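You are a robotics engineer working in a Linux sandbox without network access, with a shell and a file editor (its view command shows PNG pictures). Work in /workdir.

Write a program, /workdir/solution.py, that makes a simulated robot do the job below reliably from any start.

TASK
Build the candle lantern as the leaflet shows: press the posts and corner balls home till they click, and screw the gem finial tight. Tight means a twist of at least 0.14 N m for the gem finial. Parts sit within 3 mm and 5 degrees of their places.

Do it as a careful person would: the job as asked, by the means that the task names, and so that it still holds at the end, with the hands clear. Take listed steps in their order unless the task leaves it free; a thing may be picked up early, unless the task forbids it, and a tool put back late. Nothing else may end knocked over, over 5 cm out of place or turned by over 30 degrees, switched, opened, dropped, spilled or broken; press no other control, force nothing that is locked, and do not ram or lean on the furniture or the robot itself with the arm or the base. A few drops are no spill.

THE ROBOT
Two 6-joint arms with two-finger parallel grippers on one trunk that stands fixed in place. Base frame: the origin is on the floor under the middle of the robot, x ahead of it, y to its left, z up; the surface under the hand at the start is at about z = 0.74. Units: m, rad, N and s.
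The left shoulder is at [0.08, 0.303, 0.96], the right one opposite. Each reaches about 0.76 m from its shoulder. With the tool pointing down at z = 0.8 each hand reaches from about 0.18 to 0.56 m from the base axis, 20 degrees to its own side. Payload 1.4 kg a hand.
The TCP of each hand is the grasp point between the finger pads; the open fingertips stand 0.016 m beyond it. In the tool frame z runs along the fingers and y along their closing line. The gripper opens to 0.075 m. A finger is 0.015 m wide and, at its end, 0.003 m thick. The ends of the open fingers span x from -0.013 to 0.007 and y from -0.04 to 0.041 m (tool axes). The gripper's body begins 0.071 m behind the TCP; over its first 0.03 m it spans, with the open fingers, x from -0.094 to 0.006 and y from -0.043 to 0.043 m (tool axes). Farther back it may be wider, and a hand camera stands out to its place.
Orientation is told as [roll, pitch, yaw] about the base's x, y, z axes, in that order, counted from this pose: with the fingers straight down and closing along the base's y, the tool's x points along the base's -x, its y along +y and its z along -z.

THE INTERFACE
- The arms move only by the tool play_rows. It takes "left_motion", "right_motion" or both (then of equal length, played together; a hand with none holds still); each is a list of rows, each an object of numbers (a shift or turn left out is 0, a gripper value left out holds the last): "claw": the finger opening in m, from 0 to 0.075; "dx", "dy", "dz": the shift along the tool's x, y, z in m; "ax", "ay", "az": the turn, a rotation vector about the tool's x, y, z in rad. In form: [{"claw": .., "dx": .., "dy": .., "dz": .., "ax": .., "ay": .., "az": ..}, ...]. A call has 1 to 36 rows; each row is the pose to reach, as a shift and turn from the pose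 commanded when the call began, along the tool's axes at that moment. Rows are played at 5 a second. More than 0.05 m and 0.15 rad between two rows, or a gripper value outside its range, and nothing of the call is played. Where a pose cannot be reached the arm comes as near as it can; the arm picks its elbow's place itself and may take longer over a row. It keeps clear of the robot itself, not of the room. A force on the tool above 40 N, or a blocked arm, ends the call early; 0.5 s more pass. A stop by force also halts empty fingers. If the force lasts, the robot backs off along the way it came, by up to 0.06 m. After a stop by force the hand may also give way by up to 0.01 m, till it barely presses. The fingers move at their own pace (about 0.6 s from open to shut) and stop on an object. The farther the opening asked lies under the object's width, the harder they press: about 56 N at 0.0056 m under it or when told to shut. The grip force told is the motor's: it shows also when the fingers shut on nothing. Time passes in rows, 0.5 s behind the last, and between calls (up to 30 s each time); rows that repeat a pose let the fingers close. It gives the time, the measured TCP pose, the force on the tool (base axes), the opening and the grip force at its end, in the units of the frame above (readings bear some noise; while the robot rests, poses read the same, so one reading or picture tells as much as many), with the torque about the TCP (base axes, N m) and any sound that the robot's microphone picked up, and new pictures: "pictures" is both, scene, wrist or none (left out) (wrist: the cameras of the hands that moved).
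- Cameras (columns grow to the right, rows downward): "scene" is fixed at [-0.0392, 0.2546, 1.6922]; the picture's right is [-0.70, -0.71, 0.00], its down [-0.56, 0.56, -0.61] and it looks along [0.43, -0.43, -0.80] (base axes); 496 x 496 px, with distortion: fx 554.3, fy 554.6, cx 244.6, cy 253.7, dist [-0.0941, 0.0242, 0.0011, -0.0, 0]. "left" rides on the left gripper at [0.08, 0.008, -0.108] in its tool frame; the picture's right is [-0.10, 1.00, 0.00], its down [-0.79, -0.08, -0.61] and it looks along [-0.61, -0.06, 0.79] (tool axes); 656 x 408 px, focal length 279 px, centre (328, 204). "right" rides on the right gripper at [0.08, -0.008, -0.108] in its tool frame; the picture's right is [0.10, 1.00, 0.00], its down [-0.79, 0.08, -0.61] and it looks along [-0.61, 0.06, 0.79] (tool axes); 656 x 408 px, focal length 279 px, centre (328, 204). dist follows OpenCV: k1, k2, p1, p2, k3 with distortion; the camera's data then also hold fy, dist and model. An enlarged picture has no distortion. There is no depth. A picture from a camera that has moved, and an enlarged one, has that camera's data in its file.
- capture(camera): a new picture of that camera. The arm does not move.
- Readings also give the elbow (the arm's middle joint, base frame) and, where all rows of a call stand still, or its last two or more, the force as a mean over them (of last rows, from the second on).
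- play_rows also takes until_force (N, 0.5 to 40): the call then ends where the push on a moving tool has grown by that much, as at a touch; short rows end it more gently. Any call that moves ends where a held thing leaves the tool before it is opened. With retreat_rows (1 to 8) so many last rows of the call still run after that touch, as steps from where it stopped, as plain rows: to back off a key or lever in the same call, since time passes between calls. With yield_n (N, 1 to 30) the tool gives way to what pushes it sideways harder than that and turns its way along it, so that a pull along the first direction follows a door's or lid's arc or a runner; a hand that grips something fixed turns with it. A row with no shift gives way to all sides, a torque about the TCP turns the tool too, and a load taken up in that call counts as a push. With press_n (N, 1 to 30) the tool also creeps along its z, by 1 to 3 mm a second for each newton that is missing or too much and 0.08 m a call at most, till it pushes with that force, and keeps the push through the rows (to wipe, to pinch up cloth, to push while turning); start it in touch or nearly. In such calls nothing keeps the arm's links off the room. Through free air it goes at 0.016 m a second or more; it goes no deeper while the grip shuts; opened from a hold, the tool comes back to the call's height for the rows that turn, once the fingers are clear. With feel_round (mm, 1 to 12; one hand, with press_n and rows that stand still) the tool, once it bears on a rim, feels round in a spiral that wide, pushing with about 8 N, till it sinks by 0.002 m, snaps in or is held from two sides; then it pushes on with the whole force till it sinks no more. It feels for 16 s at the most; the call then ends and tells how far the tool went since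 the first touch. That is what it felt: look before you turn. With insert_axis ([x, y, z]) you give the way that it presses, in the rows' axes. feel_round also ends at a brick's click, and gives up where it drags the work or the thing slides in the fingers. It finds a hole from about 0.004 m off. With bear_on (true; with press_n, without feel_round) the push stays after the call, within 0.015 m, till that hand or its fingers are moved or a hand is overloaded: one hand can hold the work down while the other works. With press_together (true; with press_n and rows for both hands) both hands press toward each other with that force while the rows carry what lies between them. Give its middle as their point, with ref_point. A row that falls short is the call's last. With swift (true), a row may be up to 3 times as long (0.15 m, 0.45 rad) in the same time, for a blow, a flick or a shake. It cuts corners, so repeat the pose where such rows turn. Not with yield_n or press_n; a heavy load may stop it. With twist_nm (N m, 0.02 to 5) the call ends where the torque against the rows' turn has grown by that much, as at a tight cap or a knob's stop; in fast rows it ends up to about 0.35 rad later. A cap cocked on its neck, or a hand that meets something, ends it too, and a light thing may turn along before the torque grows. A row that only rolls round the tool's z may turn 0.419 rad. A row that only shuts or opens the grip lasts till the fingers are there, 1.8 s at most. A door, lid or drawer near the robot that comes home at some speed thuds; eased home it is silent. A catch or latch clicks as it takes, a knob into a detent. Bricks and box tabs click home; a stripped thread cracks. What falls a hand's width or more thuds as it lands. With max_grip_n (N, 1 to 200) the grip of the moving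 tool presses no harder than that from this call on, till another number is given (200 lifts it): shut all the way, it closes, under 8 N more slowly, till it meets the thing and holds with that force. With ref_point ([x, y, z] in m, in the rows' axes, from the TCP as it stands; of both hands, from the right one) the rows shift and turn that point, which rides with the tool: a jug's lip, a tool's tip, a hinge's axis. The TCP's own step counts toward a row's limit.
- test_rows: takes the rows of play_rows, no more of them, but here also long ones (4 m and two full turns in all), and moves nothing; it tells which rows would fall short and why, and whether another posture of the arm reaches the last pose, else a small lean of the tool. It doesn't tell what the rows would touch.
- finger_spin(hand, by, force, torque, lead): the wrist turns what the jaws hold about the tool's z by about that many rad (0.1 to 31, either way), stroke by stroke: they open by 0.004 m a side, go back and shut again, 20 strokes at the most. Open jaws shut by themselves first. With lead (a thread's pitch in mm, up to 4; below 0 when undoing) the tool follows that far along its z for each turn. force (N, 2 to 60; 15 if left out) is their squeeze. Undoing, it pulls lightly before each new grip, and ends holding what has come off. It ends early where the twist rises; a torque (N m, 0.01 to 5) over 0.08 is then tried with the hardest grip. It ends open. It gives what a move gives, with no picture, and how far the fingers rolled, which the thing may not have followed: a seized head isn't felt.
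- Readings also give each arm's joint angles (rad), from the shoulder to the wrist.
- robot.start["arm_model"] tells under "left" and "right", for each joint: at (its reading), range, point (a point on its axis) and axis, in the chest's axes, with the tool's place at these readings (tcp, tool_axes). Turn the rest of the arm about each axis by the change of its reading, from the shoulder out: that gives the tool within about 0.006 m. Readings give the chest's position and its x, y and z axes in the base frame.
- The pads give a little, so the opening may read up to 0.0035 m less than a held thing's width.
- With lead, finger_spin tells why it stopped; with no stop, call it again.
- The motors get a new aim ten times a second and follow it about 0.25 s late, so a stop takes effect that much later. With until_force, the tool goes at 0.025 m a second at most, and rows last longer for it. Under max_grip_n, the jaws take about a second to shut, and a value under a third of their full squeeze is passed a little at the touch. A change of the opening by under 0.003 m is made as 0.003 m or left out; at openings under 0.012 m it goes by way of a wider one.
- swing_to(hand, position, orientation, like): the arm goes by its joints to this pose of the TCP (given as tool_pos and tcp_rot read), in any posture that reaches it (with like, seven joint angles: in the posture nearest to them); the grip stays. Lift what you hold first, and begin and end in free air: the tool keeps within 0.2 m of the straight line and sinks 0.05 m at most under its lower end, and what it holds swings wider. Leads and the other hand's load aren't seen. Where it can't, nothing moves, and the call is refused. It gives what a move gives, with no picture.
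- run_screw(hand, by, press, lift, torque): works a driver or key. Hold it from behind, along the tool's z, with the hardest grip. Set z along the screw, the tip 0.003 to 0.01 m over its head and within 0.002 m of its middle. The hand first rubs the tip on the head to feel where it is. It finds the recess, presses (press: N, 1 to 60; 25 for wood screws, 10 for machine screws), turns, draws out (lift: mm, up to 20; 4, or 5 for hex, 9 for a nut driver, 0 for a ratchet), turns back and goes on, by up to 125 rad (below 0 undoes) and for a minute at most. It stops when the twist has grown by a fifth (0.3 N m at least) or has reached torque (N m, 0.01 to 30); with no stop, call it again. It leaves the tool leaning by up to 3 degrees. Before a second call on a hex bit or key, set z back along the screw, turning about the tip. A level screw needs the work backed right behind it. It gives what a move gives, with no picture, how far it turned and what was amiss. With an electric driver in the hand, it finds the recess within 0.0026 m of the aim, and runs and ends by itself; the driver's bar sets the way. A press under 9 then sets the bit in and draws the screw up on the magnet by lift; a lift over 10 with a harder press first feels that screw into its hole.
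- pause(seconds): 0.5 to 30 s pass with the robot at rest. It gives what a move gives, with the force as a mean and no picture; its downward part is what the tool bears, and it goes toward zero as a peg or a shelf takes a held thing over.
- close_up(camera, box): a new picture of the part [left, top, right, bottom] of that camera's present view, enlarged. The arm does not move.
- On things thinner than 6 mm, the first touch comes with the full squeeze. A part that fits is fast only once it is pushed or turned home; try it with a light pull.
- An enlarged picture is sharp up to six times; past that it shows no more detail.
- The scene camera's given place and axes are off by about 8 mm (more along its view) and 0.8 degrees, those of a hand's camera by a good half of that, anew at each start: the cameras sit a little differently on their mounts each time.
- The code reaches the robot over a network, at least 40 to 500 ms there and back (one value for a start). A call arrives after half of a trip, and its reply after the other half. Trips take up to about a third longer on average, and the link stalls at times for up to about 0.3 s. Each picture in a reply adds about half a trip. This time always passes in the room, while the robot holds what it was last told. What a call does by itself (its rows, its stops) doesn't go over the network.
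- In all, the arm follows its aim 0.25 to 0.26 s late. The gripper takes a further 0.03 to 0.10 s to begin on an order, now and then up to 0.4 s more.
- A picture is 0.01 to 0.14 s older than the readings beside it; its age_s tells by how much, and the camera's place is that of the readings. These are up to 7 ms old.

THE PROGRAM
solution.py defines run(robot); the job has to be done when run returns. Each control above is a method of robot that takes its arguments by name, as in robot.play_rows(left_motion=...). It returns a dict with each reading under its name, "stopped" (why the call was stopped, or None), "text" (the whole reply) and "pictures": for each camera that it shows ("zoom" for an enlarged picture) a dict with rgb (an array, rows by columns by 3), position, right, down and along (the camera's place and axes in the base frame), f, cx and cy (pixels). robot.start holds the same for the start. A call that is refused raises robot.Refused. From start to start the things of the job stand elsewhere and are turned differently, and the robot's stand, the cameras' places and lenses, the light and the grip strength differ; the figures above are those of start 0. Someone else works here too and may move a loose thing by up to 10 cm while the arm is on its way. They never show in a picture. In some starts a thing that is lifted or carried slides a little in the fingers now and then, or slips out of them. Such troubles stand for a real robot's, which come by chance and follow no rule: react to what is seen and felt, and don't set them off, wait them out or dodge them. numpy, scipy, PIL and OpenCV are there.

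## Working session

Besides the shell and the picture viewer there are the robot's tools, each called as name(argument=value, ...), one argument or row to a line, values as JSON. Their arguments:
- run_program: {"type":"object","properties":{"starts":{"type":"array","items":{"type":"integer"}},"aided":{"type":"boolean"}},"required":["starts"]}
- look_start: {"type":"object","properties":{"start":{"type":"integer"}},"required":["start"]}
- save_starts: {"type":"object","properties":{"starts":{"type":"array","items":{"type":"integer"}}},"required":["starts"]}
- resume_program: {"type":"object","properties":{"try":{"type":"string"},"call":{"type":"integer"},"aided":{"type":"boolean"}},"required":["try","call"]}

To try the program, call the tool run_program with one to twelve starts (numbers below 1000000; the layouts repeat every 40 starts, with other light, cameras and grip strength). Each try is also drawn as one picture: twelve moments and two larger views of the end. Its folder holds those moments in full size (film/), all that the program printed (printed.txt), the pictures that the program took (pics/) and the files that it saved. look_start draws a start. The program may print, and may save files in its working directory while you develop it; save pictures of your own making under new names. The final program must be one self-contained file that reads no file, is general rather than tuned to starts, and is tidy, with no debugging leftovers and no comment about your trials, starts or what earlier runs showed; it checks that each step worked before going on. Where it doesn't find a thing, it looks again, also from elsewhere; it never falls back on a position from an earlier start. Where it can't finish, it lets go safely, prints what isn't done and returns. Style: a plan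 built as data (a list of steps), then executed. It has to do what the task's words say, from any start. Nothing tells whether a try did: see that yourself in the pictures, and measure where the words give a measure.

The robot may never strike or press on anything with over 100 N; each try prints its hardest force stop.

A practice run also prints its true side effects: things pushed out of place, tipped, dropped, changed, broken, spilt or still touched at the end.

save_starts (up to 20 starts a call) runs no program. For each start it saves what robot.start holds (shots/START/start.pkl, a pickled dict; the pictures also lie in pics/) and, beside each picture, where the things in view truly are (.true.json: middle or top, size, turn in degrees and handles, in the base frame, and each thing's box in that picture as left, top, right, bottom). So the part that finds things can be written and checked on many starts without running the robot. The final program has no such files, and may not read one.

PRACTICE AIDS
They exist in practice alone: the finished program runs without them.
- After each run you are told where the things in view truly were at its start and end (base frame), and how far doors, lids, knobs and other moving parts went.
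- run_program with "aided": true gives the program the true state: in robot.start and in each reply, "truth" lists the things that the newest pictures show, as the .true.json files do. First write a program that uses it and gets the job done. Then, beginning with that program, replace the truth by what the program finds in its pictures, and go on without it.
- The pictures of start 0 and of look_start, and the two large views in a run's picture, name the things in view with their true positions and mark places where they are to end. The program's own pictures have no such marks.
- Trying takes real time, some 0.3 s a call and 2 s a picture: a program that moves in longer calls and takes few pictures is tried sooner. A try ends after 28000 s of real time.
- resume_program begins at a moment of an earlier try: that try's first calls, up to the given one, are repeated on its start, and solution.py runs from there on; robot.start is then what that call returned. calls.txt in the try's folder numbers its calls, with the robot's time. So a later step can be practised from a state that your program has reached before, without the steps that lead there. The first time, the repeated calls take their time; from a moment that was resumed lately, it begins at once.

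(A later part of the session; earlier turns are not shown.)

run_program(
  starts=[25,28,5,55,41,42,43,44,46,49,50,54],
)

```text
start 25: the program ran to its end; ended at 3364 s after 1450 calls; force stops 0; side effects: none; picture: runs/034_start25/film.png
truly, at the start (base frame, m): lantern plinth middle [0.441, 0.042, 0.753], turned 92.0 degrees; mirror pane middle [0.411, 0.31, 0.797], turned -88.0 degrees; lattice pane middle [0.479, 0.312, 0.797], turned -88.0 degrees; lattice pane middle [0.547, 0.314, 0.797], turned -88.0 degrees; lattice pane middle [0.615, 0.316, 0.797], turned -88.0 degrees; candle cup middle [0.399, -0.114, 0.76], turned -120.0 degrees; battery candle middle [0.416, -0.208, 0.781], turned 135.0 degrees; top frame middle [0.53, -0.134, 0.759], turned -11.0 degrees; lantern roof middle [0.598, -0.368, 0.773], turned 19.0 degrees; grooved post middle [0.416, 0.19, 0.808], turned -88.0 degrees; grooved post middle [0.483, 0.192, 0.808], turned -88.0 degrees; grooved post middle [0.551, 0.194, 0.808], turned -88.0 degrees; grooved post middle [0.619, 0.196, 0.808], turned -88.0 degrees; gem finial middle [0.36, -0.283, 0.76], turned -127.0 degrees; corner ball middle [0.479, -0.237, 0.758], turned -157.0 degrees; corner ball middle [0.555, -0.259, 0.758], turned -86.0 degrees
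truly, at the end (base frame, m): lantern plinth middle [0.388, 0.061, 0.753], turned 79.0 degrees; lattice pane middle [0.378, 0.012, 0.809], turned -11.0 degrees; lattice pane middle [0.339, 0.072, 0.809], turned 79.0 degrees; top frame middle [0.388, 0.061, 0.871], turned -12.0 degrees; lantern roof middle [0.388, 0.061, 0.895], turned 77.0 degrees; grooved post middle [0.428, 0.002, 0.808], turned 168.0 degrees; grooved post middle [0.33, 0.022, 0.808], turned 167.0 degrees; gem finial middle [0.388, 0.061, 0.924], turned -171.0 degrees; corner ball middle [0.452, 0.102, 0.885], turned 87.0 degrees; corner ball middle [0.325, 0.021, 0.885], turned -40.0 degrees; corner ball middle [0.348, 0.125, 0.885], turned -134.0 degrees; corner ball middle [0.429, -0.002, 0.885], turned 104.0 degrees
calls 1450 done 20

start 28: the program ran to its end; ended at 2639 s after 1323 calls; force stops 0; side effects: none; picture: runs/034_start28/film.png
truly, at the start (base frame, m): lantern plinth middle [0.458, -0.094, 0.753], turned -138.0 degrees; mirror pane middle [0.398, 0.17, 0.797], turned -90.0 degrees; lattice pane middle [0.466, 0.17, 0.797], turned -90.0 degrees; lattice pane middle [0.534, 0.17, 0.797], turned -90.0 degrees; lattice pane middle [0.602, 0.17, 0.797], turned -90.0 degrees; candle cup middle [0.407, -0.239, 0.758], turned 76.0 degrees; battery candle middle [0.406, -0.503, 0.781], turned 171.0 degrees; top frame middle [0.549, -0.331, 0.759], turned -109.0 degrees; lantern roof middle [0.592, -0.478, 0.774], turned -95.0 degrees; grooved post middle [0.4, 0.05, 0.808], turned -90.0 degrees; grooved post middle [0.468, 0.05, 0.808], turned -90.0 degrees; grooved post middle [0.536, 0.05, 0.808], turned -90.0 degrees; grooved post middle [0.604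, 0.05, 0.808], turned -90.0 degrees; gem finial middle [0.379, -0.435, 0.76], turned 25.0 degrees; corner ball middle [0.438, -0.443, 0.758], turned 32.0 degrees; corner ball middle [0.437, -0.307, 0.758], turned -30.0 degrees
truly, at the end (base frame, m): lantern plinth middle [0.377, -0.101, 0.753], turned -151.0 degrees; mirror pane middle [0.402, -0.144, 0.809], turned -151.0 degrees; lattice pane middle [0.421, -0.076, 0.809], turned -61.0 degrees; lattice pane middle [0.333, -0.124, 0.809], turned -61.0 degrees; lattice pane middle [0.352, -0.057, 0.809], turned 29.0 degrees; candle cup middle [0.376, -0.1, 0.772], turned -118.0 degrees; battery candle middle [0.376, -0.101, 0.797], turned -129.0 degrees; top frame middle [0.377, -0.1, 0.871], turned -62.0 degrees; lantern roof middle [0.377, -0.101, 0.895], turned -62.0 degrees; grooved post middle [0.445, -0.12, 0.808], turned -151.0 degrees; grooved post middle [0.397, -0.033, 0.808], turned -151.0 degrees; grooved post middle [0.309, -0.081, 0.808], turned -151.0 degrees; gem finial middle [0.377, -0.101, 0.924], turned -170.0 degrees; corner ball middle [0.448, -0.122, 0.885], turned -2.0 degrees; corner ball middle [0.399, -0.029, 0.885], turned -163.0 degrees; corner ball middle [0.305, -0.078, 0.885], turned 42.0 degrees
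calls 1323 done 20 949 ball 4 is not where it should be

start 5: the program ran to its end; ended at 2654 s after 1273 calls; force stops 0; side effects: none; picture: runs/034_start5/film.png
truly, at the start (base frame, m): lantern plinth middle [0.446, -0.132, 0.753], turned -7.0 degrees; mirror pane middle [0.227, 0.16, 0.797], turned -87.0 degrees; lattice pane middle [0.295, 0.164, 0.797], turned -87.0 degrees; lattice pane middle [0.363, 0.168, 0.797], turned -87.0 degrees; lattice pane middle [0.43, 0.172, 0.797], turned -87.0 degrees; candle cup middle [0.198, -0.252, 0.758], turned -41.0 degrees; battery candle middle [0.253, -0.375, 0.781], turned -90.0 degrees; top frame middle [0.403, -0.299, 0.759], turned -172.0 degrees; lantern roof middle [0.446, -0.46, 0.774], turned -176.0 degrees; grooved post middle [0.235, 0.04, 0.808], turned -87.0 degrees; grooved post middle [0.303, 0.044, 0.808], turned -87.0 degrees; grooved post middle [0.371, 0.048, 0.808], turned -87.0 degrees; grooved post middle [0.439, 0.052, 0.808], turned -87.0 degrees; gem finial middle [0.241, -0.446, 0.76], turned 83.0 degrees; corner ball middle [0.303, -0.437, 0.758], turned 127.0 degrees; corner ball middle [0.317, -0.504, 0.758], turned 11.0 degrees
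truly, at the end (base frame, m): lantern plinth middle [0.318, -0.083, 0.753], turned 17.0 degrees; mirror pane middle [0.366, -0.068, 0.809], turned -73.0 degrees; lattice pane middle [0.303, -0.036, 0.809], turned 17.0 degrees; lattice pane middle [0.333, -0.13, 0.809], turned -163.0 degrees; lattice pane middle [0.271, -0.098, 0.809], turned -73.0 degrees; candle cup middle [0.318, -0.083, 0.772], turned -99.0 degrees; battery candle middle [0.317, -0.083, 0.797], turned -41.0 degrees; top frame middle [0.318, -0.083, 0.871], turned 17.0 degrees; lantern roof middle [0.318, -0.084, 0.895], turned 17.0 degrees; grooved post middle [0.38, -0.117, 0.808], turned -73.0 degrees; grooved post middle [0.351, -0.021, 0.808], turned 18.0 degrees; grooved post middle [0.256, -0.05, 0.808], turned -73.0 degrees; grooved post middle [0.285, -0.146, 0.808], turned -164.0 degrees; gem finial middle [0.318, -0.084, 0.924], turned -89.0 degrees; corner ball middle [0.384, -0.118, 0.885], turned -7.0 degrees; corner ball middle [0.353, -0.017, 0.885], turned 145.0 degrees
calls 1273 done 20

start 55: the program ran to its end; ended at 2288 s after 1203 calls; force stops 0; side effects: none; picture: runs/034_start55/film.png
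truly, at the start (base frame, m): lantern plinth middle [0.347, -0.144, 0.753], turned -104.0 degrees; mirror pane middle [0.23, 0.137, 0.797], turned -92.0 degrees; lattice pane middle [0.298, 0.134, 0.797], turned -92.0 degrees; lattice pane middle [0.366, 0.131, 0.797], turned -92.0 degrees; lattice pane middle [0.434, 0.129, 0.797], turned -92.0 degrees; candle cup middle [0.279, -0.349, 0.76], turned 131.0 degrees; battery candle middle [0.191, -0.422, 0.778], turned 112.0 degrees; top frame middle [0.401, -0.37, 0.759], turned -88.0 degrees; lantern roof middle [0.436, -0.505, 0.774], turned -88.0 degrees; grooved post middle [0.227, 0.017, 0.808], turned -92.0 degrees; grooved post middle [0.295, 0.014, 0.808], turned -92.0 degrees; grooved post middle [0.363, 0.011, 0.808], turned -92.0 degrees; grooved post middle [0.431, 0.009, 0.808], turned -92.0 degrees; gem finial middle [0.216, -0.526, 0.76], turned -170.0 degrees; corner ball middle [0.295, -0.438, 0.758], turned 19.0 degrees; corner ball middle [0.363, -0.466, 0.758], turned 100.0 degrees
truly, at the end (base frame, m): lantern plinth middle [0.348, -0.144, 0.753], turned -104.0 degrees; mirror pane middle [0.397, -0.155, 0.809], turned -104.0 degrees; lattice pane middle [0.361, -0.095, 0.809], turned 166.0 degrees; lattice pane middle [0.337, -0.192, 0.809], turned 166.0 degrees; candle cup middle [0.348, -0.144, 0.772], turned -96.0 degrees; battery candle middle [0.348, -0.144, 0.797], turned 36.0 degrees; top frame middle [0.349, -0.143, 0.871], turned -14.0 degrees; lantern roof middle [0.35, -0.144, 0.895], turned -14.0 degrees; grooved post middle [0.385, -0.204, 0.808], turned -104.0 degrees; grooved post middle [0.409, -0.107, 0.808], turned 166.0 degrees; grooved post middle [0.312, -0.083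, 0.808], turned 166.0 degrees; grooved post middle [0.288, -0.18, 0.808], turned -14.0 degrees; gem finial middle [0.35, -0.144, 0.924], turned 59.0 degrees; corner ball middle [0.311, -0.079, 0.885], turned -78.0 degrees; corner ball middle [0.388, -0.207, 0.885], turned 177.0 degrees; corner ball middle [0.414, -0.105, 0.885], turned -90.0 degrees
calls 1203 done 20 863 ball 1 is not where it should be

start 41: the program ran to its end; ended at 2768 s after 1281 calls; force stops 0; side effects: none; picture: runs/034_start41/film.png
truly, at the start (base frame, m): lantern plinth middle [0.4, -0.217, 0.753], turned -141.0 degrees; mirror pane middle [0.356, 0.061, 0.797], turned -85.0 degrees; lattice pane middle [0.424, 0.067, 0.797], turned -85.0 degrees; lattice pane middle [0.492, 0.072, 0.797], turned -85.0 degrees; lattice pane middle [0.56, 0.078, 0.797], turned -85.0 degrees; candle cup middle [0.353, -0.395, 0.76], turned -90.0 degrees; battery candle middle [0.353, -0.475, 0.781], turned -90.0 degrees; top frame middle [0.503, -0.425, 0.759], turned -90.0 degrees; lantern roof middle [0.533, -0.562, 0.774], turned -90.0 degrees; grooved post middle [0.367, -0.058, 0.808], turned -85.0 degrees; grooved post middle [0.435, -0.053, 0.808], turned -85.0 degrees; grooved post middle [0.503, -0.047, 0.808], turned -85.0 degrees; grooved post middle [0.571, -0.042, 0.808], turned -85.0 degrees; gem finial middle [0.315, -0.529, 0.76], turned -54.0 degrees; corner ball middle [0.268, -0.476, 0.75], turned 72.0 degrees; corner ball middle [0.448, -0.644, 0.75], turned -109.0 degrees
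truly, at the end (base frame, m): lantern plinth middle [0.378, -0.223, 0.753], turned -154.0 degrees; mirror pane middle [0.423, -0.202, 0.809], turned 116.0 degrees; lattice pane middle [0.357, -0.178, 0.809], turned -154.0 degrees; lattice pane middle [0.4, -0.268, 0.809], turned -154.0 degrees; lattice pane middle [0.333, -0.246, 0.809], turned -64.0 degrees; candle cup middle [0.377, -0.223, 0.772], turned -145.0 degrees; battery candle middle [0.376, -0.224, 0.797], turned -22.0 degrees; top frame middle [0.378, -0.223, 0.871], turned -65.0 degrees; lantern roof middle [0.378, -0.224, 0.895], turned -65.0 degrees; grooved post middle [0.401, -0.157, 0.808], turned 116.0 degrees; grooved post middle [0.444, -0.247, 0.808], turned -64.0 degrees; grooved post middle [0.311, -0.2, 0.808], turned 116.0 degrees; grooved post middle [0.354, -0.29, 0.808], turned -64.0 degrees; gem finial middle [0.378, -0.224, 0.924], turned 48.0 degrees; corner ball middle [0.307, -0.198, 0.885], turned 141.0 degrees; corner ball middle [0.352, -0.294, 0.885], turned 48.0 degrees
calls 1281 done 20 120 cup is not where it should be

start 42: the program ran to its end; ended at 3117 s after 1390 calls; force stops 0; side effects: none; picture: runs/034_start42/film.png
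truly, at the start (base frame, m): lantern plinth middle [0.4, -0.069, 0.753], turned -82.0 degrees; mirror pane middle [0.326, 0.182, 0.797], turned -88.0 degrees; lattice pane middle [0.394, 0.184, 0.797], turned -88.0 degrees; lattice pane middle [0.462, 0.186, 0.797], turned -88.0 degrees; lattice pane middle [0.53, 0.188, 0.797], turned -88.0 degrees; candle cup middle [0.343, -0.502, 0.76], turned 61.0 degrees; battery candle middle [0.478, -0.48, 0.781], turned -25.0 degrees; top frame middle [0.48, -0.285, 0.759], turned 88.0 degrees; lantern roof middle [0.564, -0.488, 0.774], turned 5.0 degrees; grooved post middle [0.331, 0.062, 0.808], turned -88.0 degrees; grooved post middle [0.399, 0.064, 0.808], turned -88.0 degrees; grooved post middle [0.467, 0.066, 0.808], turned -88.0 degrees; grooved post middle [0.535, 0.068, 0.808], turned -88.0 degrees; gem finial middle [0.314, -0.419, 0.76], turned -87.0 degrees; corner ball middle [0.507, -0.398, 0.758], turned 72.0 degrees; corner ball middle [0.266, -0.358, 0.75], turned 103.0 degrees
truly, at the end (base frame, m): lantern plinth middle [0.337, -0.079, 0.753], turned -73.0 degrees; lattice pane middle [0.352, -0.127, 0.809], turned -164.0 degrees; lattice pane middle [0.289, -0.094, 0.809], turned -73.0 degrees; top frame middle [0.337, -0.079, 0.871], turned 107.0 degrees; lantern roof middle [0.337, -0.079, 0.895], turned 17.0 degrees; grooved post middle [0.275, -0.046, 0.808], turned -74.0 degrees; grooved post middle [0.303, -0.142, 0.808], turned -165.0 degrees; gem finial middle [0.337, -0.079, 0.924], turned 50.0 degrees; corner ball middle [0.403, -0.115, 0.885], turned -145.0 degrees; corner ball middle [0.302, -0.145, 0.885], turned -165.0 degrees; corner ball middle [0.271, -0.043, 0.885], turned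 -147.0 degrees; corner ball middle [0.373, -0.013, 0.885], turned 141.0 degrees; roof board middle [0.461, -0.378, 0.758], turned -90.0 degrees
calls 1390 done 20 838 hole of ball 1 does not show; 1001 ball 4 is not where it should be

start 43: the program did not end by itself; ended at 62 s after 30 calls; force stops 0; side effects: none; picture: runs/034_start43/film.png
truly, at the start (base frame, m): lantern plinth middle [0.377, -0.105, 0.753], turned 30.0 degrees; mirror pane middle [0.25, 0.169, 0.797], turned -90.0 degrees; lattice pane middle [0.318, 0.169, 0.797], turned -90.0 degrees; lattice pane middle [0.386, 0.17, 0.797], turned -90.0 degrees; lattice pane middle [0.454, 0.171, 0.797], turned -90.0 degrees; candle cup middle [0.248, -0.285, 0.76], turned -147.0 degrees; battery candle middle [0.241, -0.382, 0.781], turned -22.0 degrees; top frame middle [0.39, -0.297, 0.759], turned 76.0 degrees; lantern roof middle [0.463, -0.474, 0.774], turned -89.0 degrees; grooved post middle [0.253, 0.049, 0.808], turned -90.0 degrees; grooved post middle [0.321, 0.049, 0.808], turned -90.0 degrees; grooved post middle [0.389, 0.05, 0.808], turned -90.0 degrees; grooved post middle [0.457, 0.051, 0.808], turned -90.0 degrees; gem finial middle [0.221, -0.462, 0.76], turned -90.0 degrees; corner ball middle [0.35, -0.465, 0.758], turned 141.0 degrees; corner ball middle [0.305, -0.422, 0.758], turned -80.0 degrees
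truly, at the end (base frame, m): lantern plinth middle [0.377, -0.105, 0.753], turned 30.0 degrees; mirror pane middle [0.25, 0.169, 0.797], turned -90.0 degrees; lattice pane middle [0.318, 0.169, 0.797], turned -90.0 degrees; lattice pane middle [0.386, 0.17, 0.797], turned -90.0 degrees; lattice pane middle [0.454, 0.171, 0.797], turned -90.0 degrees; candle cup middle [0.248, -0.285, 0.76], turned -147.0 degrees; battery candle middle [0.241, -0.382, 0.781], turned -22.0 degrees; top frame middle [0.39, -0.297, 0.759], turned 76.0 degrees; lantern roof middle [0.463, -0.474, 0.774], turned -89.0 degrees; grooved post middle [0.253, 0.049, 0.808], turned -90.0 degrees; grooved post middle [0.321, 0.049, 0.808], turned -90.0 degrees; grooved post middle [0.389, 0.05, 0.808], turned -90.0 degrees; grooved post middle [0.457, 0.051, 0.808], turned -90.0 degrees; gem finial middle [0.221, -0.462, 0.76], turned -90.0 degrees; corner ball middle [0.35, -0.465, 0.758], turned 141.0 degrees; corner ball middle [0.305, -0.422, 0.758], turned -80.0 degrees

start 44: the program ran to its end; ended at 2415 s after 1330 calls; force stops 0; side effects: none; picture: runs/034_start44/film.png
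truly, at the start (base frame, m): lantern plinth middle [0.511, -0.227, 0.753], turned -9.0 degrees; mirror pane middle [0.333, 0.087, 0.797], turned -90.0 degrees; lattice pane middle [0.401, 0.087, 0.797], turned -90.0 degrees; lattice pane middle [0.469, 0.087, 0.797], turned -90.0 degrees; lattice pane middle [0.537, 0.088, 0.797], turned -90.0 degrees; candle cup middle [0.319, -0.394, 0.76], turned -111.0 degrees; battery candle middle [0.293, -0.47, 0.777], turned 43.0 degrees; top frame middle [0.504, -0.415, 0.759], turned -87.0 degrees; lantern roof middle [0.541, -0.55, 0.774], turned -87.0 degrees; grooved post middle [0.335, -0.033, 0.808], turned -90.0 degrees; grooved post middle [0.403, -0.033, 0.808], turned -90.0 degrees; grooved post middle [0.471, -0.033, 0.808], turned -90.0 degrees; grooved post middle [0.539, -0.032, 0.808], turned -90.0 degrees; gem finial middle [0.464, -0.53, 0.76], turned 70.0 degrees; corner ball middle [0.472, -0.592, 0.758], turned -165.0 degrees; corner ball middle [0.272, -0.566, 0.75], turned -1.0 degrees
truly, at the end (base frame, m): lantern plinth middle [0.396, -0.238, 0.753], turned -10.0 degrees; mirror pane middle [0.445, -0.247, 0.809], turned -100.0 degrees; lattice pane middle [0.404, -0.189, 0.809], turned 171.0 degrees; lattice pane middle [0.388, -0.288, 0.809], turned 170.0 degrees; lattice pane middle [0.347, -0.23, 0.809], turned -100.0 degrees; candle cup middle [0.395, -0.238, 0.772], turned 1.0 degrees; battery candle middle [0.394, -0.238, 0.797], turned 95.0 degrees; top frame middle [0.396, -0.238, 0.871], turned -10.0 degrees; lantern roof middle [0.395, -0.238, 0.895], turned -100.0 degrees; grooved post middle [0.454, -0.197, 0.808], turned -99.0 degrees; grooved post middle [0.437, -0.296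, 0.808], turned 171.0 degrees; grooved post middle [0.355, -0.18, 0.808], turned -99.0 degrees; grooved post middle [0.338, -0.279, 0.808], turned -9.0 degrees; gem finial middle [0.395, -0.238, 0.924], turned 153.0 degrees; corner ball middle [0.334, -0.28, 0.885], turned 102.0 degrees; corner ball middle [0.438, -0.3, 0.885], turned -1.0 degrees
calls 1330 done 20

start 46: the program ran to its end; ended at 2481 s after 1277 calls; force stops 0; side effects: none; picture: runs/034_start46/film.png
truly, at the start (base frame, m): lantern plinth middle [0.436, -0.208, 0.753], turned 13.0 degrees; mirror pane middle [0.341, 0.07, 0.797], turned -89.0 degrees; lattice pane middle [0.409, 0.071, 0.797], turned -89.0 degrees; lattice pane middle [0.477, 0.072, 0.797], turned -89.0 degrees; lattice pane middle [0.545, 0.073, 0.797], turned -89.0 degrees; candle cup middle [0.344, -0.387, 0.76], turned 77.0 degrees; battery candle middle [0.385, -0.463, 0.781], turned -78.0 degrees; top frame middle [0.504, -0.409, 0.759], turned 22.0 degrees; lantern roof middle [0.527, -0.634, 0.771], turned 98.0 degrees; grooved post middle [0.345, -0.05, 0.808], turned -89.0 degrees; grooved post middle [0.413, -0.049, 0.808], turned -89.0 degrees; grooved post middle [0.481, -0.048, 0.808], turned -89.0 degrees; grooved post middle [0.549, -0.047, 0.808], turned -89.0 degrees; gem finial middle [0.36, -0.549, 0.76], turned -117.0 degrees; corner ball middle [0.428, -0.601, 0.758], turned 139.0 degrees; corner ball middle [0.403, -0.53, 0.758], turned -90.0 degrees
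truly, at the end (base frame, m): lantern plinth middle [0.363, -0.224, 0.753], turned 10.0 degrees; mirror pane middle [0.412, -0.216, 0.809], turned -80.0 degrees; lattice pane middle [0.355, -0.175, 0.809], turned -170.0 degrees; lattice pane middle [0.373, -0.273, 0.809], turned -170.0 degrees; candle cup middle [0.363, -0.224, 0.772], turned -47.0 degrees; battery candle middle [0.364, -0.223, 0.797], turned -57.0 degrees; top frame middle [0.363, -0.224, 0.871], turned -80.0 degrees; lantern roof middle [0.362, -0.224, 0.895], turned -170.0 degrees; grooved post middle [0.404, -0.166, 0.808], turned 100.0 degrees; grooved post middle [0.421, -0.265, 0.808], turned -170.0 degrees; grooved post middle [0.305, -0.184, 0.808], turned 10.0 degrees; grooved post middle [0.323, -0.282, 0.808], turned -80.0 degrees; gem finial middle [0.362, -0.224, 0.924], turned -54.0 degrees; corner ball middle [0.319, -0.286, 0.885], turned 59.0 degrees; corner ball middle [0.424, -0.268, 0.885], turned -68.0 degrees; corner ball middle [0.302, -0.181, 0.885], turned 9.0 degrees
calls 1277 done 20 698 ball 3 is not where it should be; 902 ball 4 is not where it should be; 943 fingers did not get hold of ball 4

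start 49: the program ran to its end; ended at 2449 s after 1015 calls; force stops 0; side effects: none; picture: runs/034_start49/film.png
truly, at the start (base frame, m): lantern plinth middle [0.423, -0.104, 0.753], turned -26.0 degrees; mirror pane middle [0.232, 0.182, 0.797], turned -93.0 degrees; lattice pane middle [0.299, 0.179, 0.797], turned -93.0 degrees; lattice pane middle [0.367, 0.176, 0.797], turned -93.0 degrees; lattice pane middle [0.435, 0.173, 0.797], turned -93.0 degrees; candle cup middle [0.253, -0.295, 0.76], turned -90.0 degrees; battery candle middle [0.283, -0.413, 0.781], turned 155.0 degrees; top frame middle [0.403, -0.325, 0.759], turned -90.0 degrees; lantern roof middle [0.437, -0.493, 0.774], turned 47.0 degrees; grooved post middle [0.228, 0.062, 0.808], turned -93.0 degrees; grooved post middle [0.296, 0.059, 0.808], turned -93.0 degrees; grooved post middle [0.364, 0.056, 0.808], turned -93.0 degrees; grooved post middle [0.432, 0.053, 0.808], turned -93.0 degrees; gem finial middle [0.159, -0.444, 0.752], turned -164.0 degrees; corner ball middle [0.243, -0.506, 0.758], turned 134.0 degrees; corner ball middle [0.196, -0.363, 0.752], turned -41.0 degrees
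truly, at the end (base frame, m): lantern plinth middle [0.312, -0.089, 0.753], turned -38.0 degrees; mirror pane middle [0.352, -0.119, 0.809], turned -128.0 degrees; lattice pane middle [0.342, -0.049, 0.809], turned -37.0 degrees; lattice pane middle [0.281, -0.128, 0.809], turned -37.0 degrees; lattice pane middle [0.273, -0.058, 0.809], turned -128.0 degrees; candle cup middle [0.311, -0.089, 0.772], turned -157.0 degrees; battery candle middle [0.311, -0.09, 0.797], turned 161.0 degrees; top frame middle [0.313, -0.089, 0.871], turned 52.0 degrees; lantern roof middle [0.313, -0.09, 0.895], turned -38.0 degrees; grooved post middle [0.321, -0.159, 0.808], turned -128.0 degrees; grooved post middle [0.382, -0.08, 0.808], turned -127.0 degrees; grooved post middle [0.303, -0.019, 0.808], turned -128.0 degrees; grooved post middle [0.242, -0.098, 0.808], turned -128.0 degrees; gem finial middle [0.159, -0.444, 0.752], turned -164.0 degrees; corner ball middle [0.322, -0.164, 0.885], turned -8.0 degrees; corner ball middle [0.387, -0.08, 0.885], turned -155.0 degrees
STOP gem finial on its stud the finial is where no hand can take it
calls 1015 done 18 1002 finial is where no hand can take it; 1006 finial is where no hand can take it; 1010 finial is where no hand can take it; 1014 finial is where no hand can take it

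start 50: the program ran to its end; ended at 2445 s after 1231 calls; force stops 0; side effects: none; picture: runs/034_start50/film.png
truly, at the start (base frame, m): lantern plinth middle [0.312, -0.111, 0.753], turned 157.0 degrees; mirror pane middle [0.247, 0.189, 0.797], turned -93.0 degrees; lattice pane middle [0.315, 0.185, 0.797], turned -93.0 degrees; lattice pane middle [0.383, 0.181, 0.797], turned -93.0 degrees; lattice pane middle [0.451, 0.177, 0.797], turned -93.0 degrees; candle cup middle [0.233, -0.287, 0.76], turned 50.0 degrees; battery candle middle [0.22, -0.383, 0.781], turned 111.0 degrees; top frame middle [0.403, -0.325, 0.759], turned -90.0 degrees; lantern roof middle [0.435, -0.496, 0.774], turned -143.0 degrees; grooved post middle [0.241, 0.069, 0.808], turned -93.0 degrees; grooved post middle [0.309, 0.065, 0.808], turned -93.0 degrees; grooved post middle [0.377, 0.061, 0.808], turned -93.0 degrees; grooved post middle [0.445, 0.057, 0.808], turned -93.0 degrees; corner ball middle [0.303, -0.43, 0.758], turned -90.0 degrees; corner ball middle [0.333, -0.473, 0.758], turned 73.0 degrees; corner ball middle [0.297, -0.371, 0.758], turned 82.0 degrees
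truly, at the end (base frame, m): lantern plinth middle [0.311, -0.11, 0.753], turned 157.0 degrees; lattice pane middle [0.265, -0.091, 0.809], turned -113.0 degrees; candle cup middle [0.31, -0.11, 0.772], turned -60.0 degrees; battery candle middle [0.309, -0.11, 0.797], turned 135.0 degrees; top frame middle [0.311, -0.11, 0.871], turned 67.0 degrees; lantern roof middle [0.31, -0.11, 0.895], turned -23.0 degrees; grooved post middle [0.377, -0.083, 0.808], turned 157.0 degrees; grooved post middle [0.285, -0.044, 0.808], turned -113.0 degrees; gem finial middle [0.31, -0.11, 0.924], turned 2.0 degrees; corner ball middle [0.339, -0.179, 0.885], turned -95.0 degrees; corner ball middle [0.241, -0.137, 0.885], turned 105.0 degrees; corner ball middle [0.381, -0.082, 0.885], turned -103.0 degrees; corner ball middle [0.283, -0.04, 0.885], turned -88.0 degrees; roof board middle [0.358, -0.38, 0.758], turned -90.0 degrees
calls 1231 done 20 73 cannot find finial, mirror, pane 1, pane 2,

start 54: the program ran to its end; ended at 2959 s after 1392 calls; force stops 0; side effects: none; picture: runs/034_start54/film.png
truly, at the start (base frame, m): lantern plinth middle [0.465, 0.16, 0.753], turned 48.0 degrees; mirror pane middle [0.388, 0.438, 0.797], turned -91.0 degrees; lattice pane middle [0.456, 0.437, 0.797], turned -91.0 degrees; lattice pane middle [0.524, 0.436, 0.797], turned -91.0 degrees; lattice pane middle [0.592, 0.435, 0.797], turned -91.0 degrees; candle cup middle [0.392, -0.004, 0.76], turned 88.0 degrees; battery candle middle [0.311, -0.075, 0.759], turned 94.0 degrees; top frame middle [0.558, -0.058, 0.759], turned 51.0 degrees; lantern roof middle [0.6, -0.215, 0.774], turned -110.0 degrees; grooved post middle [0.388, 0.318, 0.808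], turned -91.0 degrees; grooved post middle [0.456, 0.317, 0.808], turned -91.0 degrees; grooved post middle [0.524, 0.316, 0.808], turned -91.0 degrees; grooved post middle [0.592, 0.315, 0.808], turned -91.0 degrees; gem finial middle [0.367, -0.246, 0.76], turned 64.0 degrees; corner ball middle [0.518, -0.211, 0.758], turned 130.0 degrees; corner ball middle [0.432, -0.067, 0.758], turned -73.0 degrees
truly, at the end (base frame, m): lantern plinth middle [0.394, 0.17, 0.753], turned 59.0 degrees; mirror pane middle [0.438, 0.145, 0.809], turned -121.0 degrees; lattice pane middle [0.42, 0.213, 0.809], turned 150.0 degrees; lattice pane middle [0.369, 0.127, 0.809], turned 150.0 degrees; lattice pane middle [0.351, 0.196, 0.809], turned 59.0 degrees; candle cup middle [0.394, 0.171, 0.772], turned -93.0 degrees; battery candle middle [0.395, 0.172, 0.797], turned -62.0 degrees; top frame middle [0.394, 0.17, 0.871], turned -121.0 degrees; lantern roof middle [0.394, 0.17, 0.895], turned -32.0 degrees; grooved post middle [0.463, 0.188, 0.808], turned -121.0 degrees; grooved post middle [0.377, 0.239, 0.808], turned 59.0 degrees; grooved post middle [0.326, 0.153, 0.808], turned -31.0 degrees; gem finial middle [0.394, 0.17, 0.924], turned -50.0 degrees; corner ball middle [0.377, 0.243, 0.885], turned -42.0 degrees; corner ball middle [0.321, 0.153, 0.885], turned -43.0 degrees; corner ball middle [0.412, 0.098, 0.885], turned -174.0 degrees
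calls 1392 done 20
```

```bash
cd /workdir; ls runs/034_start43; tail -5 runs/034_start43/calls.txt; cat runs/034_start43/printed.txt | tail; tail -20 runs/034_start43/log.txt; cat dev/lg.sh; cat dev/hook.py
```

```text
calls.txt
ck0004.pkl
film
film.png
log.txt
o
pics
printed.txt
solution.py
26 56.2 s play_rows
27 56.6 s capture
28 59.4 s close_up
29 60.3 s close_up
30 61.2 s close_up
[9 13 3s]   examine rack sup 0.11 seen 0.78 col 0.72 [ 0.38 -0.41  0.81] tilt 1/0
[11 23 3s] play_rows r 27 [ 141.46  158.26   24.99   33.3    -2.95 -177.17]  F[1. 4. 1.] T[-0.04  0.02 -0.05] w14.6 
[12 23 3s]   measure r plinth True sup 0.61 seen 0.56 surp 1 moved [-5.8 -1.5 -2.   0.5  0.3  0.1] z1.0
[12 23 4s]   examine rack sup 0.64 seen 0.65 col 0.88 [0.35 0.13 0.8 ] tilt 1/0
[14 32 4s] play_rows r 30 [217.9  318.88  59.81 -19.43   7.65 194.13]  F[ 2. -0. -0.] T[-0.03  0.03  0.03] w14.6 
[15 32 5s]   measure r plinth True sup 0.72 seen 0.18 surp 0 moved [ 0.3 -1.  -0.3 -0.1 -0.1 -0.2] z1.0
[15 32 5s]   examine rack sup 0.12 seen 0.62 col 0.87 [ 0.37 -0.37  0.79] tilt 1/0
[16 37 6s] play_rows r 9 [ -62.88 -229.77  -31.32    2.49    3.53   11.91]  F[-0.  2. -1.] T[ 0.01 -0.01 -0.04] w14.6 
[18 41 6s] play_rows l 12 [ 106.06 -316.59   18.53    4.43   -6.75   27.85]  F[ 2. -0.  1.] T[-0.02  0.04  0.02] w13.9 
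[19 41 6s]   measure l plinth None sup 0.00 seen 0.00 surp -1 moved [-0.  0.  0. -0.  0. -0.] z1.0
[20 45 6s] play_rows l 12 [ 47.45 326.75 -38.87  -4.35   6.74 -27.64]  F[-1. -3. -2.] T[ 0.05 -0.01 -0.02] w13.9 
[22 49 6s] play_rows r 10 [ 52.16 224.72  27.56  -5.78  -4.46 -52.26]  F[ 2. -1.  2.] T[ 0.01  0.04 -0.06] w14.6 
[23 49 7s]   measure r plinth True sup 0.67 seen 0.68 surp 1 moved [-2.1  0.3  0.2  0.2  0.1  0.1] z1.0
[24 53 7s] play_rows r 9 [ 138.79 -175.74  -51.53    5.65    5.22   51.3 ]  F[ 1. -2.  0.] T[-0.06 -0.14  0.08] w14.6 
[26 56 7s] play_rows l 10 [  96.6  -136.87   24.84   -0.28    3.31   58.34]  F[1. 1. 0.] T[-0.01  0.02 -0.04] w13.9 
[27 56 8s]   measure l plinth True sup 0.53 seen 0.66 surp 3 moved [ 1.1  2.5  4.6 -0.4 -2.3 -1.1] z1.0
[27 56 8s]   examine rack sup 0.55 seen 0.76 col 0.81 [0.35 0.13 0.8 ] tilt 0/0
[28 56 10s]   examine roof sup 0.35 seen 0.61 col 0.87 [0.47 0.1  0.78] tilt 3/0
[29 56 10s]   examine roof sup 0.23 seen 0.85 col 0.70 [0.38 0.1  0.78] tilt 14/0
[30 56 10s]   examine roof sup 0.11 seen 0.45 col 0.90 [ 0.36 -0.05  0.77] tilt 8/0
#!/bin/bash
# lg.sh RUN START [from] [to] [grep -v pattern]
f=/workdir/runs/$(printf %03d $1)_start$2/log.txt; [ -f $f ] || f=$(ls /workdir/runs/$(printf %03d $1)_*/log.txt | head -1)
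awk -v a=${3:-0} -v b=${4:-99999} '{if(substr($1,1,1)=="["){n=substr($1,2)+0} if(n>=a&&n<=b)print}' $f | sed -E 's/^\[([0-9]+) [0-9]+ [0-9]+s\]/\1/; s/ +/ /g; s/play_rows/pl/; s/measure/m/' | grep -Ev "${5:-^$}" | cut -c1-${W:-170}

# ======================= development hook =======================
import pickle,time,io,sys,os,traceback
np.set_printoptions(suppress=True,linewidth=200,precision=2)
U=np.array([MM]*3+[DEG]*3)
LOG=open('log.txt','w');STATE=dict(n=0,pic=0,t=0);T00=time.process_time()
def log(*a):print('[%d %.0f %.0fs]'%(STATE['n'],STATE['t'],time.process_time()-T00),*a,file=LOG,flush=True)
def brief(r):
    o=[]
    for h in('left','right'):
        if STATE.get('hand')in(h,'both') and h+'_force' in r:o.append('F%s T%s w%.1f'%(np.round(r[h+'_force'],0),np.round(r[h+'_torque'],2),r[h+'_opening']*1e3))
    ex={k:v for k,v in r.items() if not k.startswith(('left','right','chest')) and k not in('text','t','pictures','truth') and v}
    return ' '.join(o)+' '+(str(ex) if ex else '')
class Cap(BaseException):pass
class Spy:
    def __init__(s,r):s.r=r;s.start=r.start;s.Refused=r.Refused
    def __getattr__(s,n):
        f=getattr(s.r,n)
        def g(**k):
            if STATE['n']>STATE.get('cap',2600):raise Cap()
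            STATE['n']+=1;r=f(**k);STATE['t']=r.get('t',STATE['t']);STATE['hand']=k.get('hand') or ('left' if 'left_motion' in k else 'right')
            if r.get('truth'):STATE['truth']=r['truth']
            if n=='test_rows':
                if 'every row is in reach' not in r['text']:log('test_rows',r['text'][:260].replace('\n',' '))
            elif n not in('capture','close_up'):
                rows=k.get('left_motion')or k.get('right_motion')or[]
                log(n,STATE['hand'][0],len(rows),np.array([rows[-1].get(x,0) for x in ROW_KEYS])/U if rows else'',{a:b for a,b in k.items() if'motion'not in a and b!=200}or'',brief(r))
                if 'out of reach' in r['text']:log('   SHORT',[l for l in r['text'].split('\n') if 'out of reach' in l][0][:220])
                if r.get('stopped'):log('   TEXT',' | '.join(l for l in r['text'].split('\n') if not l.startswith(('left','right','chest','t:')))[:500])
            return r
        return g
def overlay(S,camera,pic,body,fit,tag):
    if not SAVE:return
    im=(255*(pic.rgb[:,:,::-1]/255.)**.85).astype(np.uint8)
    if fit.T is not None:
        o=Outline(pic,camera,body.shape,fit.T,STATE['screens'],1200)
        for u in o.pixels:cv2.circle(im,tuple(np.int32(u*16)),9,(0,0,255),-1,cv2.LINE_AA,4)
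    cv2.putText(im,tag,(4,400),0,.55,(0,255,0),2)
    os.makedirs('o',exist_ok=True);cv2.imwrite('o/%04d_%s.jpg'%(STATE['n'],getattr(body,'name','').replace(' ','')),im,[cv2.IMWRITE_JPEG_QUALITY,85])
SAVE=True
def wrap(cls,name):
    f=getattr(cls,name)
    def d(g):setattr(cls,name,lambda *a,**k:g(f,*a,**k));return g
    return d
@wrap(Station,'screens')
def _(f,*a,**k):STATE['screens']=f(*a,**k);return STATE['screens']
@wrap(Station,'measure')
def _(f,S,camera,pictures,body,*a,**k):
    C=camera.pose();before=inv(C)@body.pose();r=f(S,camera,pictures,body,*a,**k);fit=S.fit
    d=gap(C@inv(camera.pose())@body.pose(),C@before)/U
    log('  measure',camera.name[0],body.name,r,'sup %.2f seen %.2f surp %.0f'%(fit.support,fit.seen,getattr(fit,'surprise',-1)),'moved',np.round(d,1),'z%.1f'%(pictures.f/279))
    if r is not None:overlay(S,C,pictures,body,fit,'%d %s %.2f'%(STATE['n'],body.name,fit.support))
    return r
@wrap(Station,'examine')
def _(f,S,camera,wide,body,guess):
    fit,T,pic=f(S,camera,wide,body,guess)
    log('  examine',body.name,'sup %.2f seen %.2f col %.2f'%(fit.support,fit.seen,fit.colour),np.round(moved(fit.T,body.kind.middle),3),'tilt %.0f/%.0f'%(tilt_of(fit.T)/DEG,tilt_of(T)/DEG))
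    overlay(S,camera.pose(),S.picture,body,fit,'%d ?%s %.2f c%.2f'%(STATE['n'],body.name,fit.support,fit.colour))
    return fit,T,pic
KINDS={n:v for n,v in globals().items() if isinstance(v,Kind)}
def report(S):
    for b in S.located():
        T=b.pose();log('   ',b.name,getattr(b.parent,'name','room'),np.round(moved(T,b.kind.middle)*1e3,1),'yaw %.0f tilt %.0f'%(yaw_of(T)/DEG,tilt_of(T)/DEG))
def checkpoint(S,tag):
    class P(pickle.Pickler):
        def persistent_id(s,o):
            if isinstance(o,Spy):return'robot'
            if isinstance(o,Kind):return[n for n,v in KINDS.items() if v is o][0]
            if isinstance(o,type) and globals().get(o.__name__)is o and o.__module__==Station.__module__:return o.__name__
    keep={k:S.__dict__.pop(k) for k in('fit','picture') if k in S.__dict__}
    with open('ck%04d.pkl'%STATE['n'],'wb') as f:P(f).dump((S,STATE['n']))
    S.__dict__.update(keep);log('CHECKPOINT',tag)
def restore(robot,path):
    class Un(pickle.Unpickler):
        def persistent_load(s,i):return robot if i=='robot' else globals()[i]
    S,STATE['n']=Un(open(path,'rb')).load();return S
```

View /workdir/runs/034_start28/film.png

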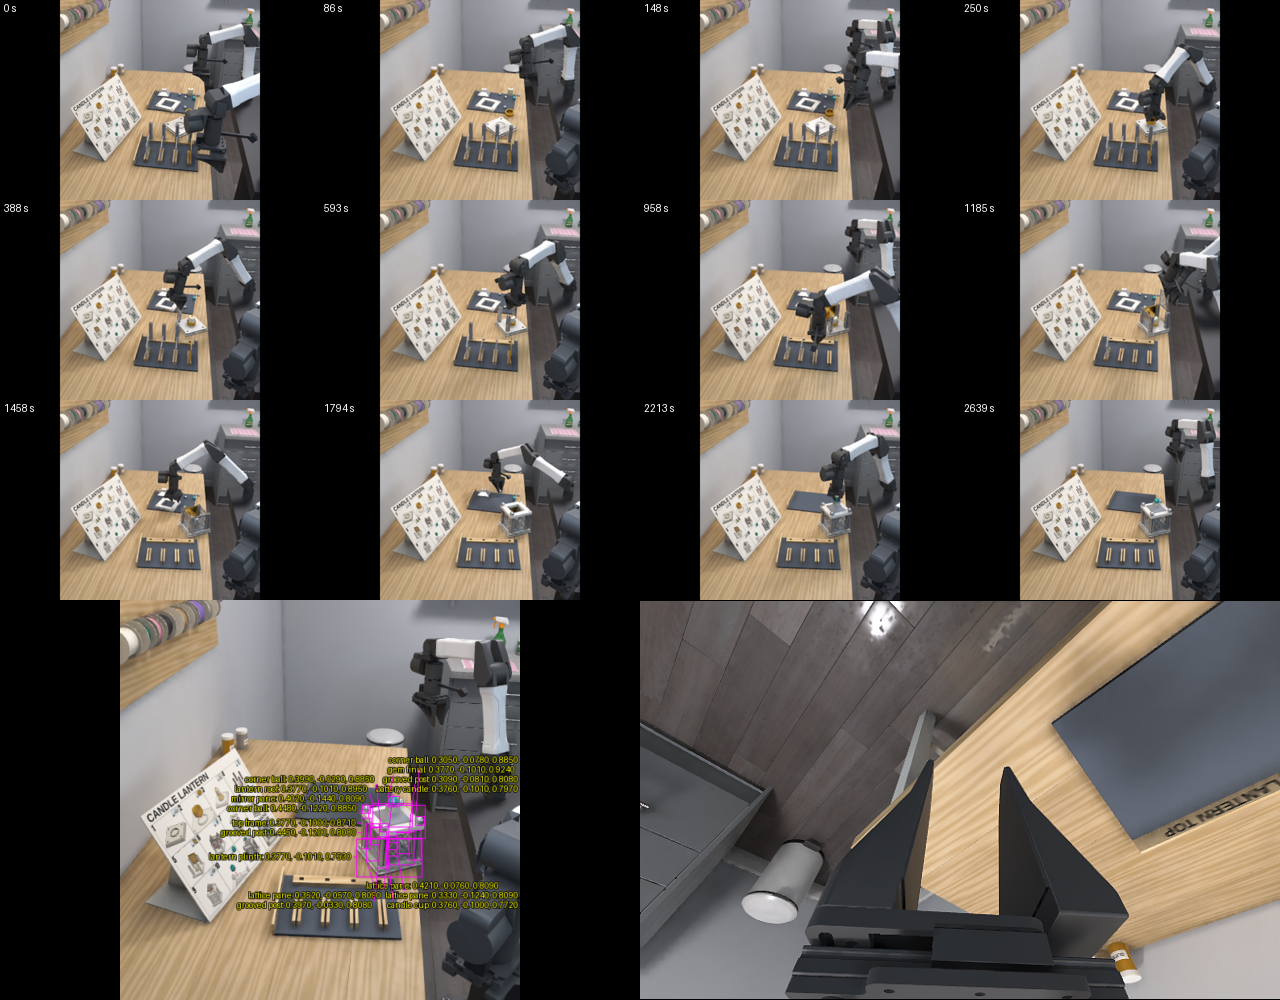

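```bash
cd /workdir; grep -n "WORK PLACE\|CHECKPOINT\|plinth room\|examine plinth" runs/034_start28/log.txt | head -20; grep -n "plinth room" runs/034_start*/log.txt; cat runs/034_start43/calls.txt | head -5; dmesg 2>/dev/null | tail; free -m
```

```text
5:[4 4 1s] CHECKPOINT arms calibrated
8:[9 10 2s]   examine plinth sup 0.74 seen 0.73 col 0.90 [ 0.45 -0.1   0.74] tilt 2/0
59:[48 148 34s] CHECKPOINT plinth within reach
60:[48 148 34s] WORK PLACE [-0.06 -0.02 -0.21] cost 44.7, staying 93.1
85:[72 206 37s] CHECKPOINT cup in the ring
124:[104 265 42s] CHECKPOINT candle in the cup
172:[143 343 47s] CHECKPOINT far left post
224:[185 431 55s] CHECKPOINT far right post
263:[217 494 61s] CHECKPOINT near left post
329:[275 613 69s] CHECKPOINT near right post
391:[329 729 78s] CHECKPOINT mirror pane at the back
507:[435 918 100s] CHECKPOINT left lattice pane
615:[534 1111 124s] CHECKPOINT right lattice pane
733:[642 1298 147s] CHECKPOINT front lattice pane
828:[729 1440 161s] CHECKPOINT top frame
874:[769 1510 169s] CHECKPOINT far left ball
936:[822 1639 179s] CHECKPOINT far right ball
995:[869 1740 187s] CHECKPOINT near left ball
1080:[943 1918 211s] CHECKPOINT near right ball
1192:[1038 2111 232s] CHECKPOINT roof
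runs/034_start25/log.txt:1644:[1449 3355 294s]     plinth room [384.5  64.3 752.7] yaw -13 tilt 0
runs/034_start28/log.txt:1510:[1322 2633 273s]     plinth room [374.5 -97.  752.8] yaw -62 tilt 0
runs/034_start41/log.txt:1467:[1280 2762 281s]     plinth room [ 374.9 -217.7  752.6] yaw 26 tilt 0
runs/034_start42/log.txt:1594:[1389 3110 302s]     plinth room [334.9 -80.7 752.6] yaw 16 tilt 0
runs/034_start44/log.txt:1525:[1329 2410 262s]     plinth room [ 388.8 -242.8  752.6] yaw -11 tilt 0
runs/034_start46/log.txt:1471:[1276 2476 279s]     plinth room [ 380.1 -215.7  752.5] yaw 14 tilt 0
runs/034_start49/log.txt:1199:[1014 2443 269s]     plinth room [314.5 -84.2 752.5] yaw -37 tilt 0
runs/034_start5/log.txt:1474:[1272 2648 281s]     plinth room [320.6 -77.2 752.4] yaw 18 tilt 0
runs/034_start50/log.txt:1451:[1230 2438 286s]     plinth room [ 319.  -111.7  752.3] yaw -23 tilt 0
runs/034_start54/log.txt:1582:[1391 2953 331s]     plinth room [379.6 176.6 752.5] yaw -31 tilt 0
runs/034_start55/log.txt:1388:[1202 2282 252s]     plinth room [ 354.9 -144.6  752.6] yaw -14 tilt 0
1 1.8 s play_rows
2 2.2 s close_up
3 4.4 s play_rows
4 4.8 s close_up
5 10.5 s play_rows
               total        used        free      shared  buff/cache   available
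Mem:            3984         445        2859          13         975        3539
Swap:              0           0           0
```

```bash
cd /workdir; for d in runs/*start3; do echo $d $(wc -l < $d/calls.txt) $(tail -c 200 $d/printed.txt | tr '\n' ' '); done; ls -la runs/034_start43 runs/034_start43/pics runs/034_start43/o | head -90; cat /sys/fs/cgroup/memory.events 2>/dev/null; cat /sys/fs/cgroup/memory.peak 2>/dev/null
```

```text
runs/007_start3 172 ray([-0. , 0.2, -1.2]), array([-0.33, 0.14, 0.38])) left plinth 24 (array([-1. , 0.5, 0.2]), array([-0.38, 0.46, 0.17])) left frame 12 (array([-1.3, 1.9, -1.1]), array([ 0.13, -0.24, 0.32]))
runs/008_start3 35 [0.319 0.067 1.088] (array([-0.509, -0.117, 1.663, 0.95 , 0.636, 0.668]), np.float64(0.5858654913521544))
runs/009_start3 104 angles: [0.347, 0.696, 0.0, 1.014, 0.904, 1.288, -0.468] right_elbow: [0.2381, -0.236, 1.1629] chest position: [-0.0002, 0.0001, 0.96] chest axes: [[1.0, 0.0, 0.0], [0.0, 1.0, 0.0], [0.0, 0.0, 1.0]]
runs/010_start3 104 2 0.4 -0. ] reapproach [ 0.5 -0.4 -3.5 -0.4 0.5 -0.1] servo [2.2 3. 2.3 2. ] servo [1.7 0.9 1.4 1.1] servo [5.5 6.1 0.5 0.9] servo [6.1 1.7 2.2 0.4] servo [2.3 3.9 2.6 0.8] servo [3.8 1.9 3. 2.4]
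runs/012_start3 4 missing ['plinth', 'rack', 'tray', 'frame', 'roof', 'cup', 'candle', 'finial', 'ball 1', 'ball 2', 'ball 3', 'ball 4', 'post 1', 'post 2', 'post 3', 'post 4', 'mirror', 'pane 1', 'pane 2', 'pane 3']
runs/013_start3 76 find the rack, tray, post 1, post 2, post 3, post 4, mirror, pane 1, pane 2, pane 3 calls 76 missing ['rack', 'tray', 'post 1', 'post 2', 'post 3', 'post 4', 'mirror', 'pane 1', 'pane 2', 'pane 3']
runs/014_start3 170 ar right post the left arm finds no free way far right post the left arm finds no free way far right post the left arm finds no free way far right post the left arm finds no free way calls 170 done 3
runs/015_start3 154
runs/017_start3 57 STOPPED until stopped in row 4 (right hand): the force on the tool changed by as much as was asked; the commanded pose now lies on the row's line, as far along as the tool got
runs/018_start3 1000 oes not go home roof : the roof does not go home roof : the roof does not go home roof : the roof does not go home roof : the roof does not go home roof : the roof does not go home calls 1000 done 16
runs/019_start3 91
runs/020_start3 943 calls 943 done 18
runs/021_start3 1006 calls 1006
runs/022_start3 1076
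runs/023_start3 918 no free way; 908 right arm finds no free way; 909 right arm finds no free way; 910 right arm finds no free way; 911 right arm finds no free way; 912 right arm finds no free way; 913 right arm finds
runs/027_start3 1343 calls 1343 done 19 623 pane 3 is not where it should be; 983 ball 1 is not where it should be; 1005 hole of ball 1 does not show
runs/034_start43:
total 1732
drwxr-xr-x   5 agent agent    4096 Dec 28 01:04 .
drwxr-xr-x 112 agent agent    4096 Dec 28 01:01 ..
-rw-r--r--   1 agent agent     569 Jan  1  1970 calls.txt
-rw-r--r--   1 agent agent  432616 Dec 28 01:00 ck0004.pkl
drwxr-xr-x   2 agent agent    4096 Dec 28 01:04 film
-rw-r--r--   1 agent agent 1166743 Jan  1  1970 film.png
-rw-r--r--   1 agent agent    2732 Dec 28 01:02 log.txt
drwxr-xr-x   2 agent agent    4096 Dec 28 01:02 o
drwxr-xr-x   2 agent agent    4096 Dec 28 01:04 pics
-rw-r--r--   1 agent agent       0 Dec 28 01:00 printed.txt
-rw-r--r--   1 agent agent  142596 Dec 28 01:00 solution.py

runs/034_start43/o:
total 640
drwxr-xr-x 2 agent agent  4096 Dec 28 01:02 .
drwxr-xr-x 5 agent agent  4096 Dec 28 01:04 ..
-rw-r--r-- 1 agent agent 37619 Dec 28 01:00 0002_right.jpg
-rw-r--r-- 1 agent agent 36790 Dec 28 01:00 0004_left.jpg
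-rw-r--r-- 1 agent agent 43689 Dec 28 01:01 0009_plinth.jpg
-rw-r--r-- 1 agent agent 55688 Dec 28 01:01 0009_rack.jpg
-rw-r--r-- 1 agent agent 42396 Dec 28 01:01 0012_plinth.jpg
-rw-r--r-- 1 agent agent 43923 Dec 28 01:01 0012_rack.jpg
-rw-r--r-- 1 agent agent 45000 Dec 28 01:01 0015_plinth.jpg
-rw-r--r-- 1 agent agent 50946 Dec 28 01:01 0015_rack.jpg
-rw-r--r-- 1 agent agent 46164 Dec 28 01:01 0023_plinth.jpg
-rw-r--r-- 1 agent agent 43562 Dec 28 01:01 0027_plinth.jpg
-rw-r--r-- 1 agent agent 46339 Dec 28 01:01 0027_rack.jpg
-rw-r--r-- 1 agent agent 40484 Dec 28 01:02 0028_roof.jpg
-rw-r--r-- 1 agent agent 45716 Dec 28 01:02 0029_roof.jpg
-rw-r--r-- 1 agent agent 42289 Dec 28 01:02 0030_roof.jpg

runs/034_start43/pics:
total 5332
drwxr-xr-x 2 agent agent   4096 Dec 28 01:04 .
drwxr-xr-x 5 agent agent   4096 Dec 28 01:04 ..
-rw-r--r-- 1 agent agent    198 Jan  1  1970 000_left.json
-rw-r--r-- 1 agent agent 339979 Jan  1  1970 000_left.png
-rw-r--r-- 1 agent agent    199 Jan  1  1970 000_right.json
-rw-r--r-- 1 agent agent 391461 Jan  1  1970 000_right.png
-rw-r--r-- 1 agent agent    276 Jan  1  1970 000_scene.json
-rw-r--r-- 1 agent agent 359196 Jan  1  1970 000_scene.png
-rw-r--r-- 1 agent agent    199 Jan  1  1970 002_zoom.json
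-rw-r--r-- 1 agent agent 360996 Jan  1  1970 002_zoom.png
-rw-r--r-- 1 agent agent    198 Jan  1  1970 004_zoom.json
-rw-r--r-- 1 agent agent 319255 Jan  1  1970 004_zoom.png
-rw-r--r-- 1 agent agent    199 Jan  1  1970 009_right.json
-rw-r--r-- 1 agent agent 393274 Jan  1  1970 009_right.png
-rw-r--r-- 1 agent agent    199 Jan  1  1970 010_zoom.json
-rw-r--r-- 1 agent agent 359772 Jan  1  1970 010_zoom.png
-rw-r--r-- 1 agent agent    201 Jan  1  1970 015_right.json
-rw-r--r-- 1 agent agent 366637 Jan  1  1970 015_right.png
-rw-r--r-- 1 agent agent    194 Jan  1  1970 019_right.json
-rw-r--r-- 1 agent agent 387238 Jan  1  1970 019_right.png
-rw-r--r-- 1 agent agent    197 Jan  1  1970 024_left.json
-rw-r--r-- 1 agent agent 345929 Jan  1  1970 024_left.png
-rw-r--r-- 1 agent agent    197 Jan  1  1970 029_right.json
-rw-r--r-- 1 agent agent 379378 Jan  1  1970 029_right.png
-rw-r--r-- 1 agent agent    194 Jan  1  1970 034_left.json
-rw-r--r-- 1 agent agent 341273 Jan  1  1970 034_left.png
-rw-r--r-- 1 agent agent    198 Jan  1  1970 035_zoom.json
-rw-r--r-- 1 agent agent 327047 Jan  1  1970 035_zoom.png
-rw-r--r-- 1 agent agent    197 Jan  1  1970 036_zoom.json
-rw-r--r-- 1 agent agent 349315 Jan  1  1970 036_zoom.png
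-rw-r--r-- 1 agent agent    197 Jan  1  1970 037_zoom.json
-rw-r--r-- 1 agent agent 339604 Jan  1  1970 037_zoom.png
```

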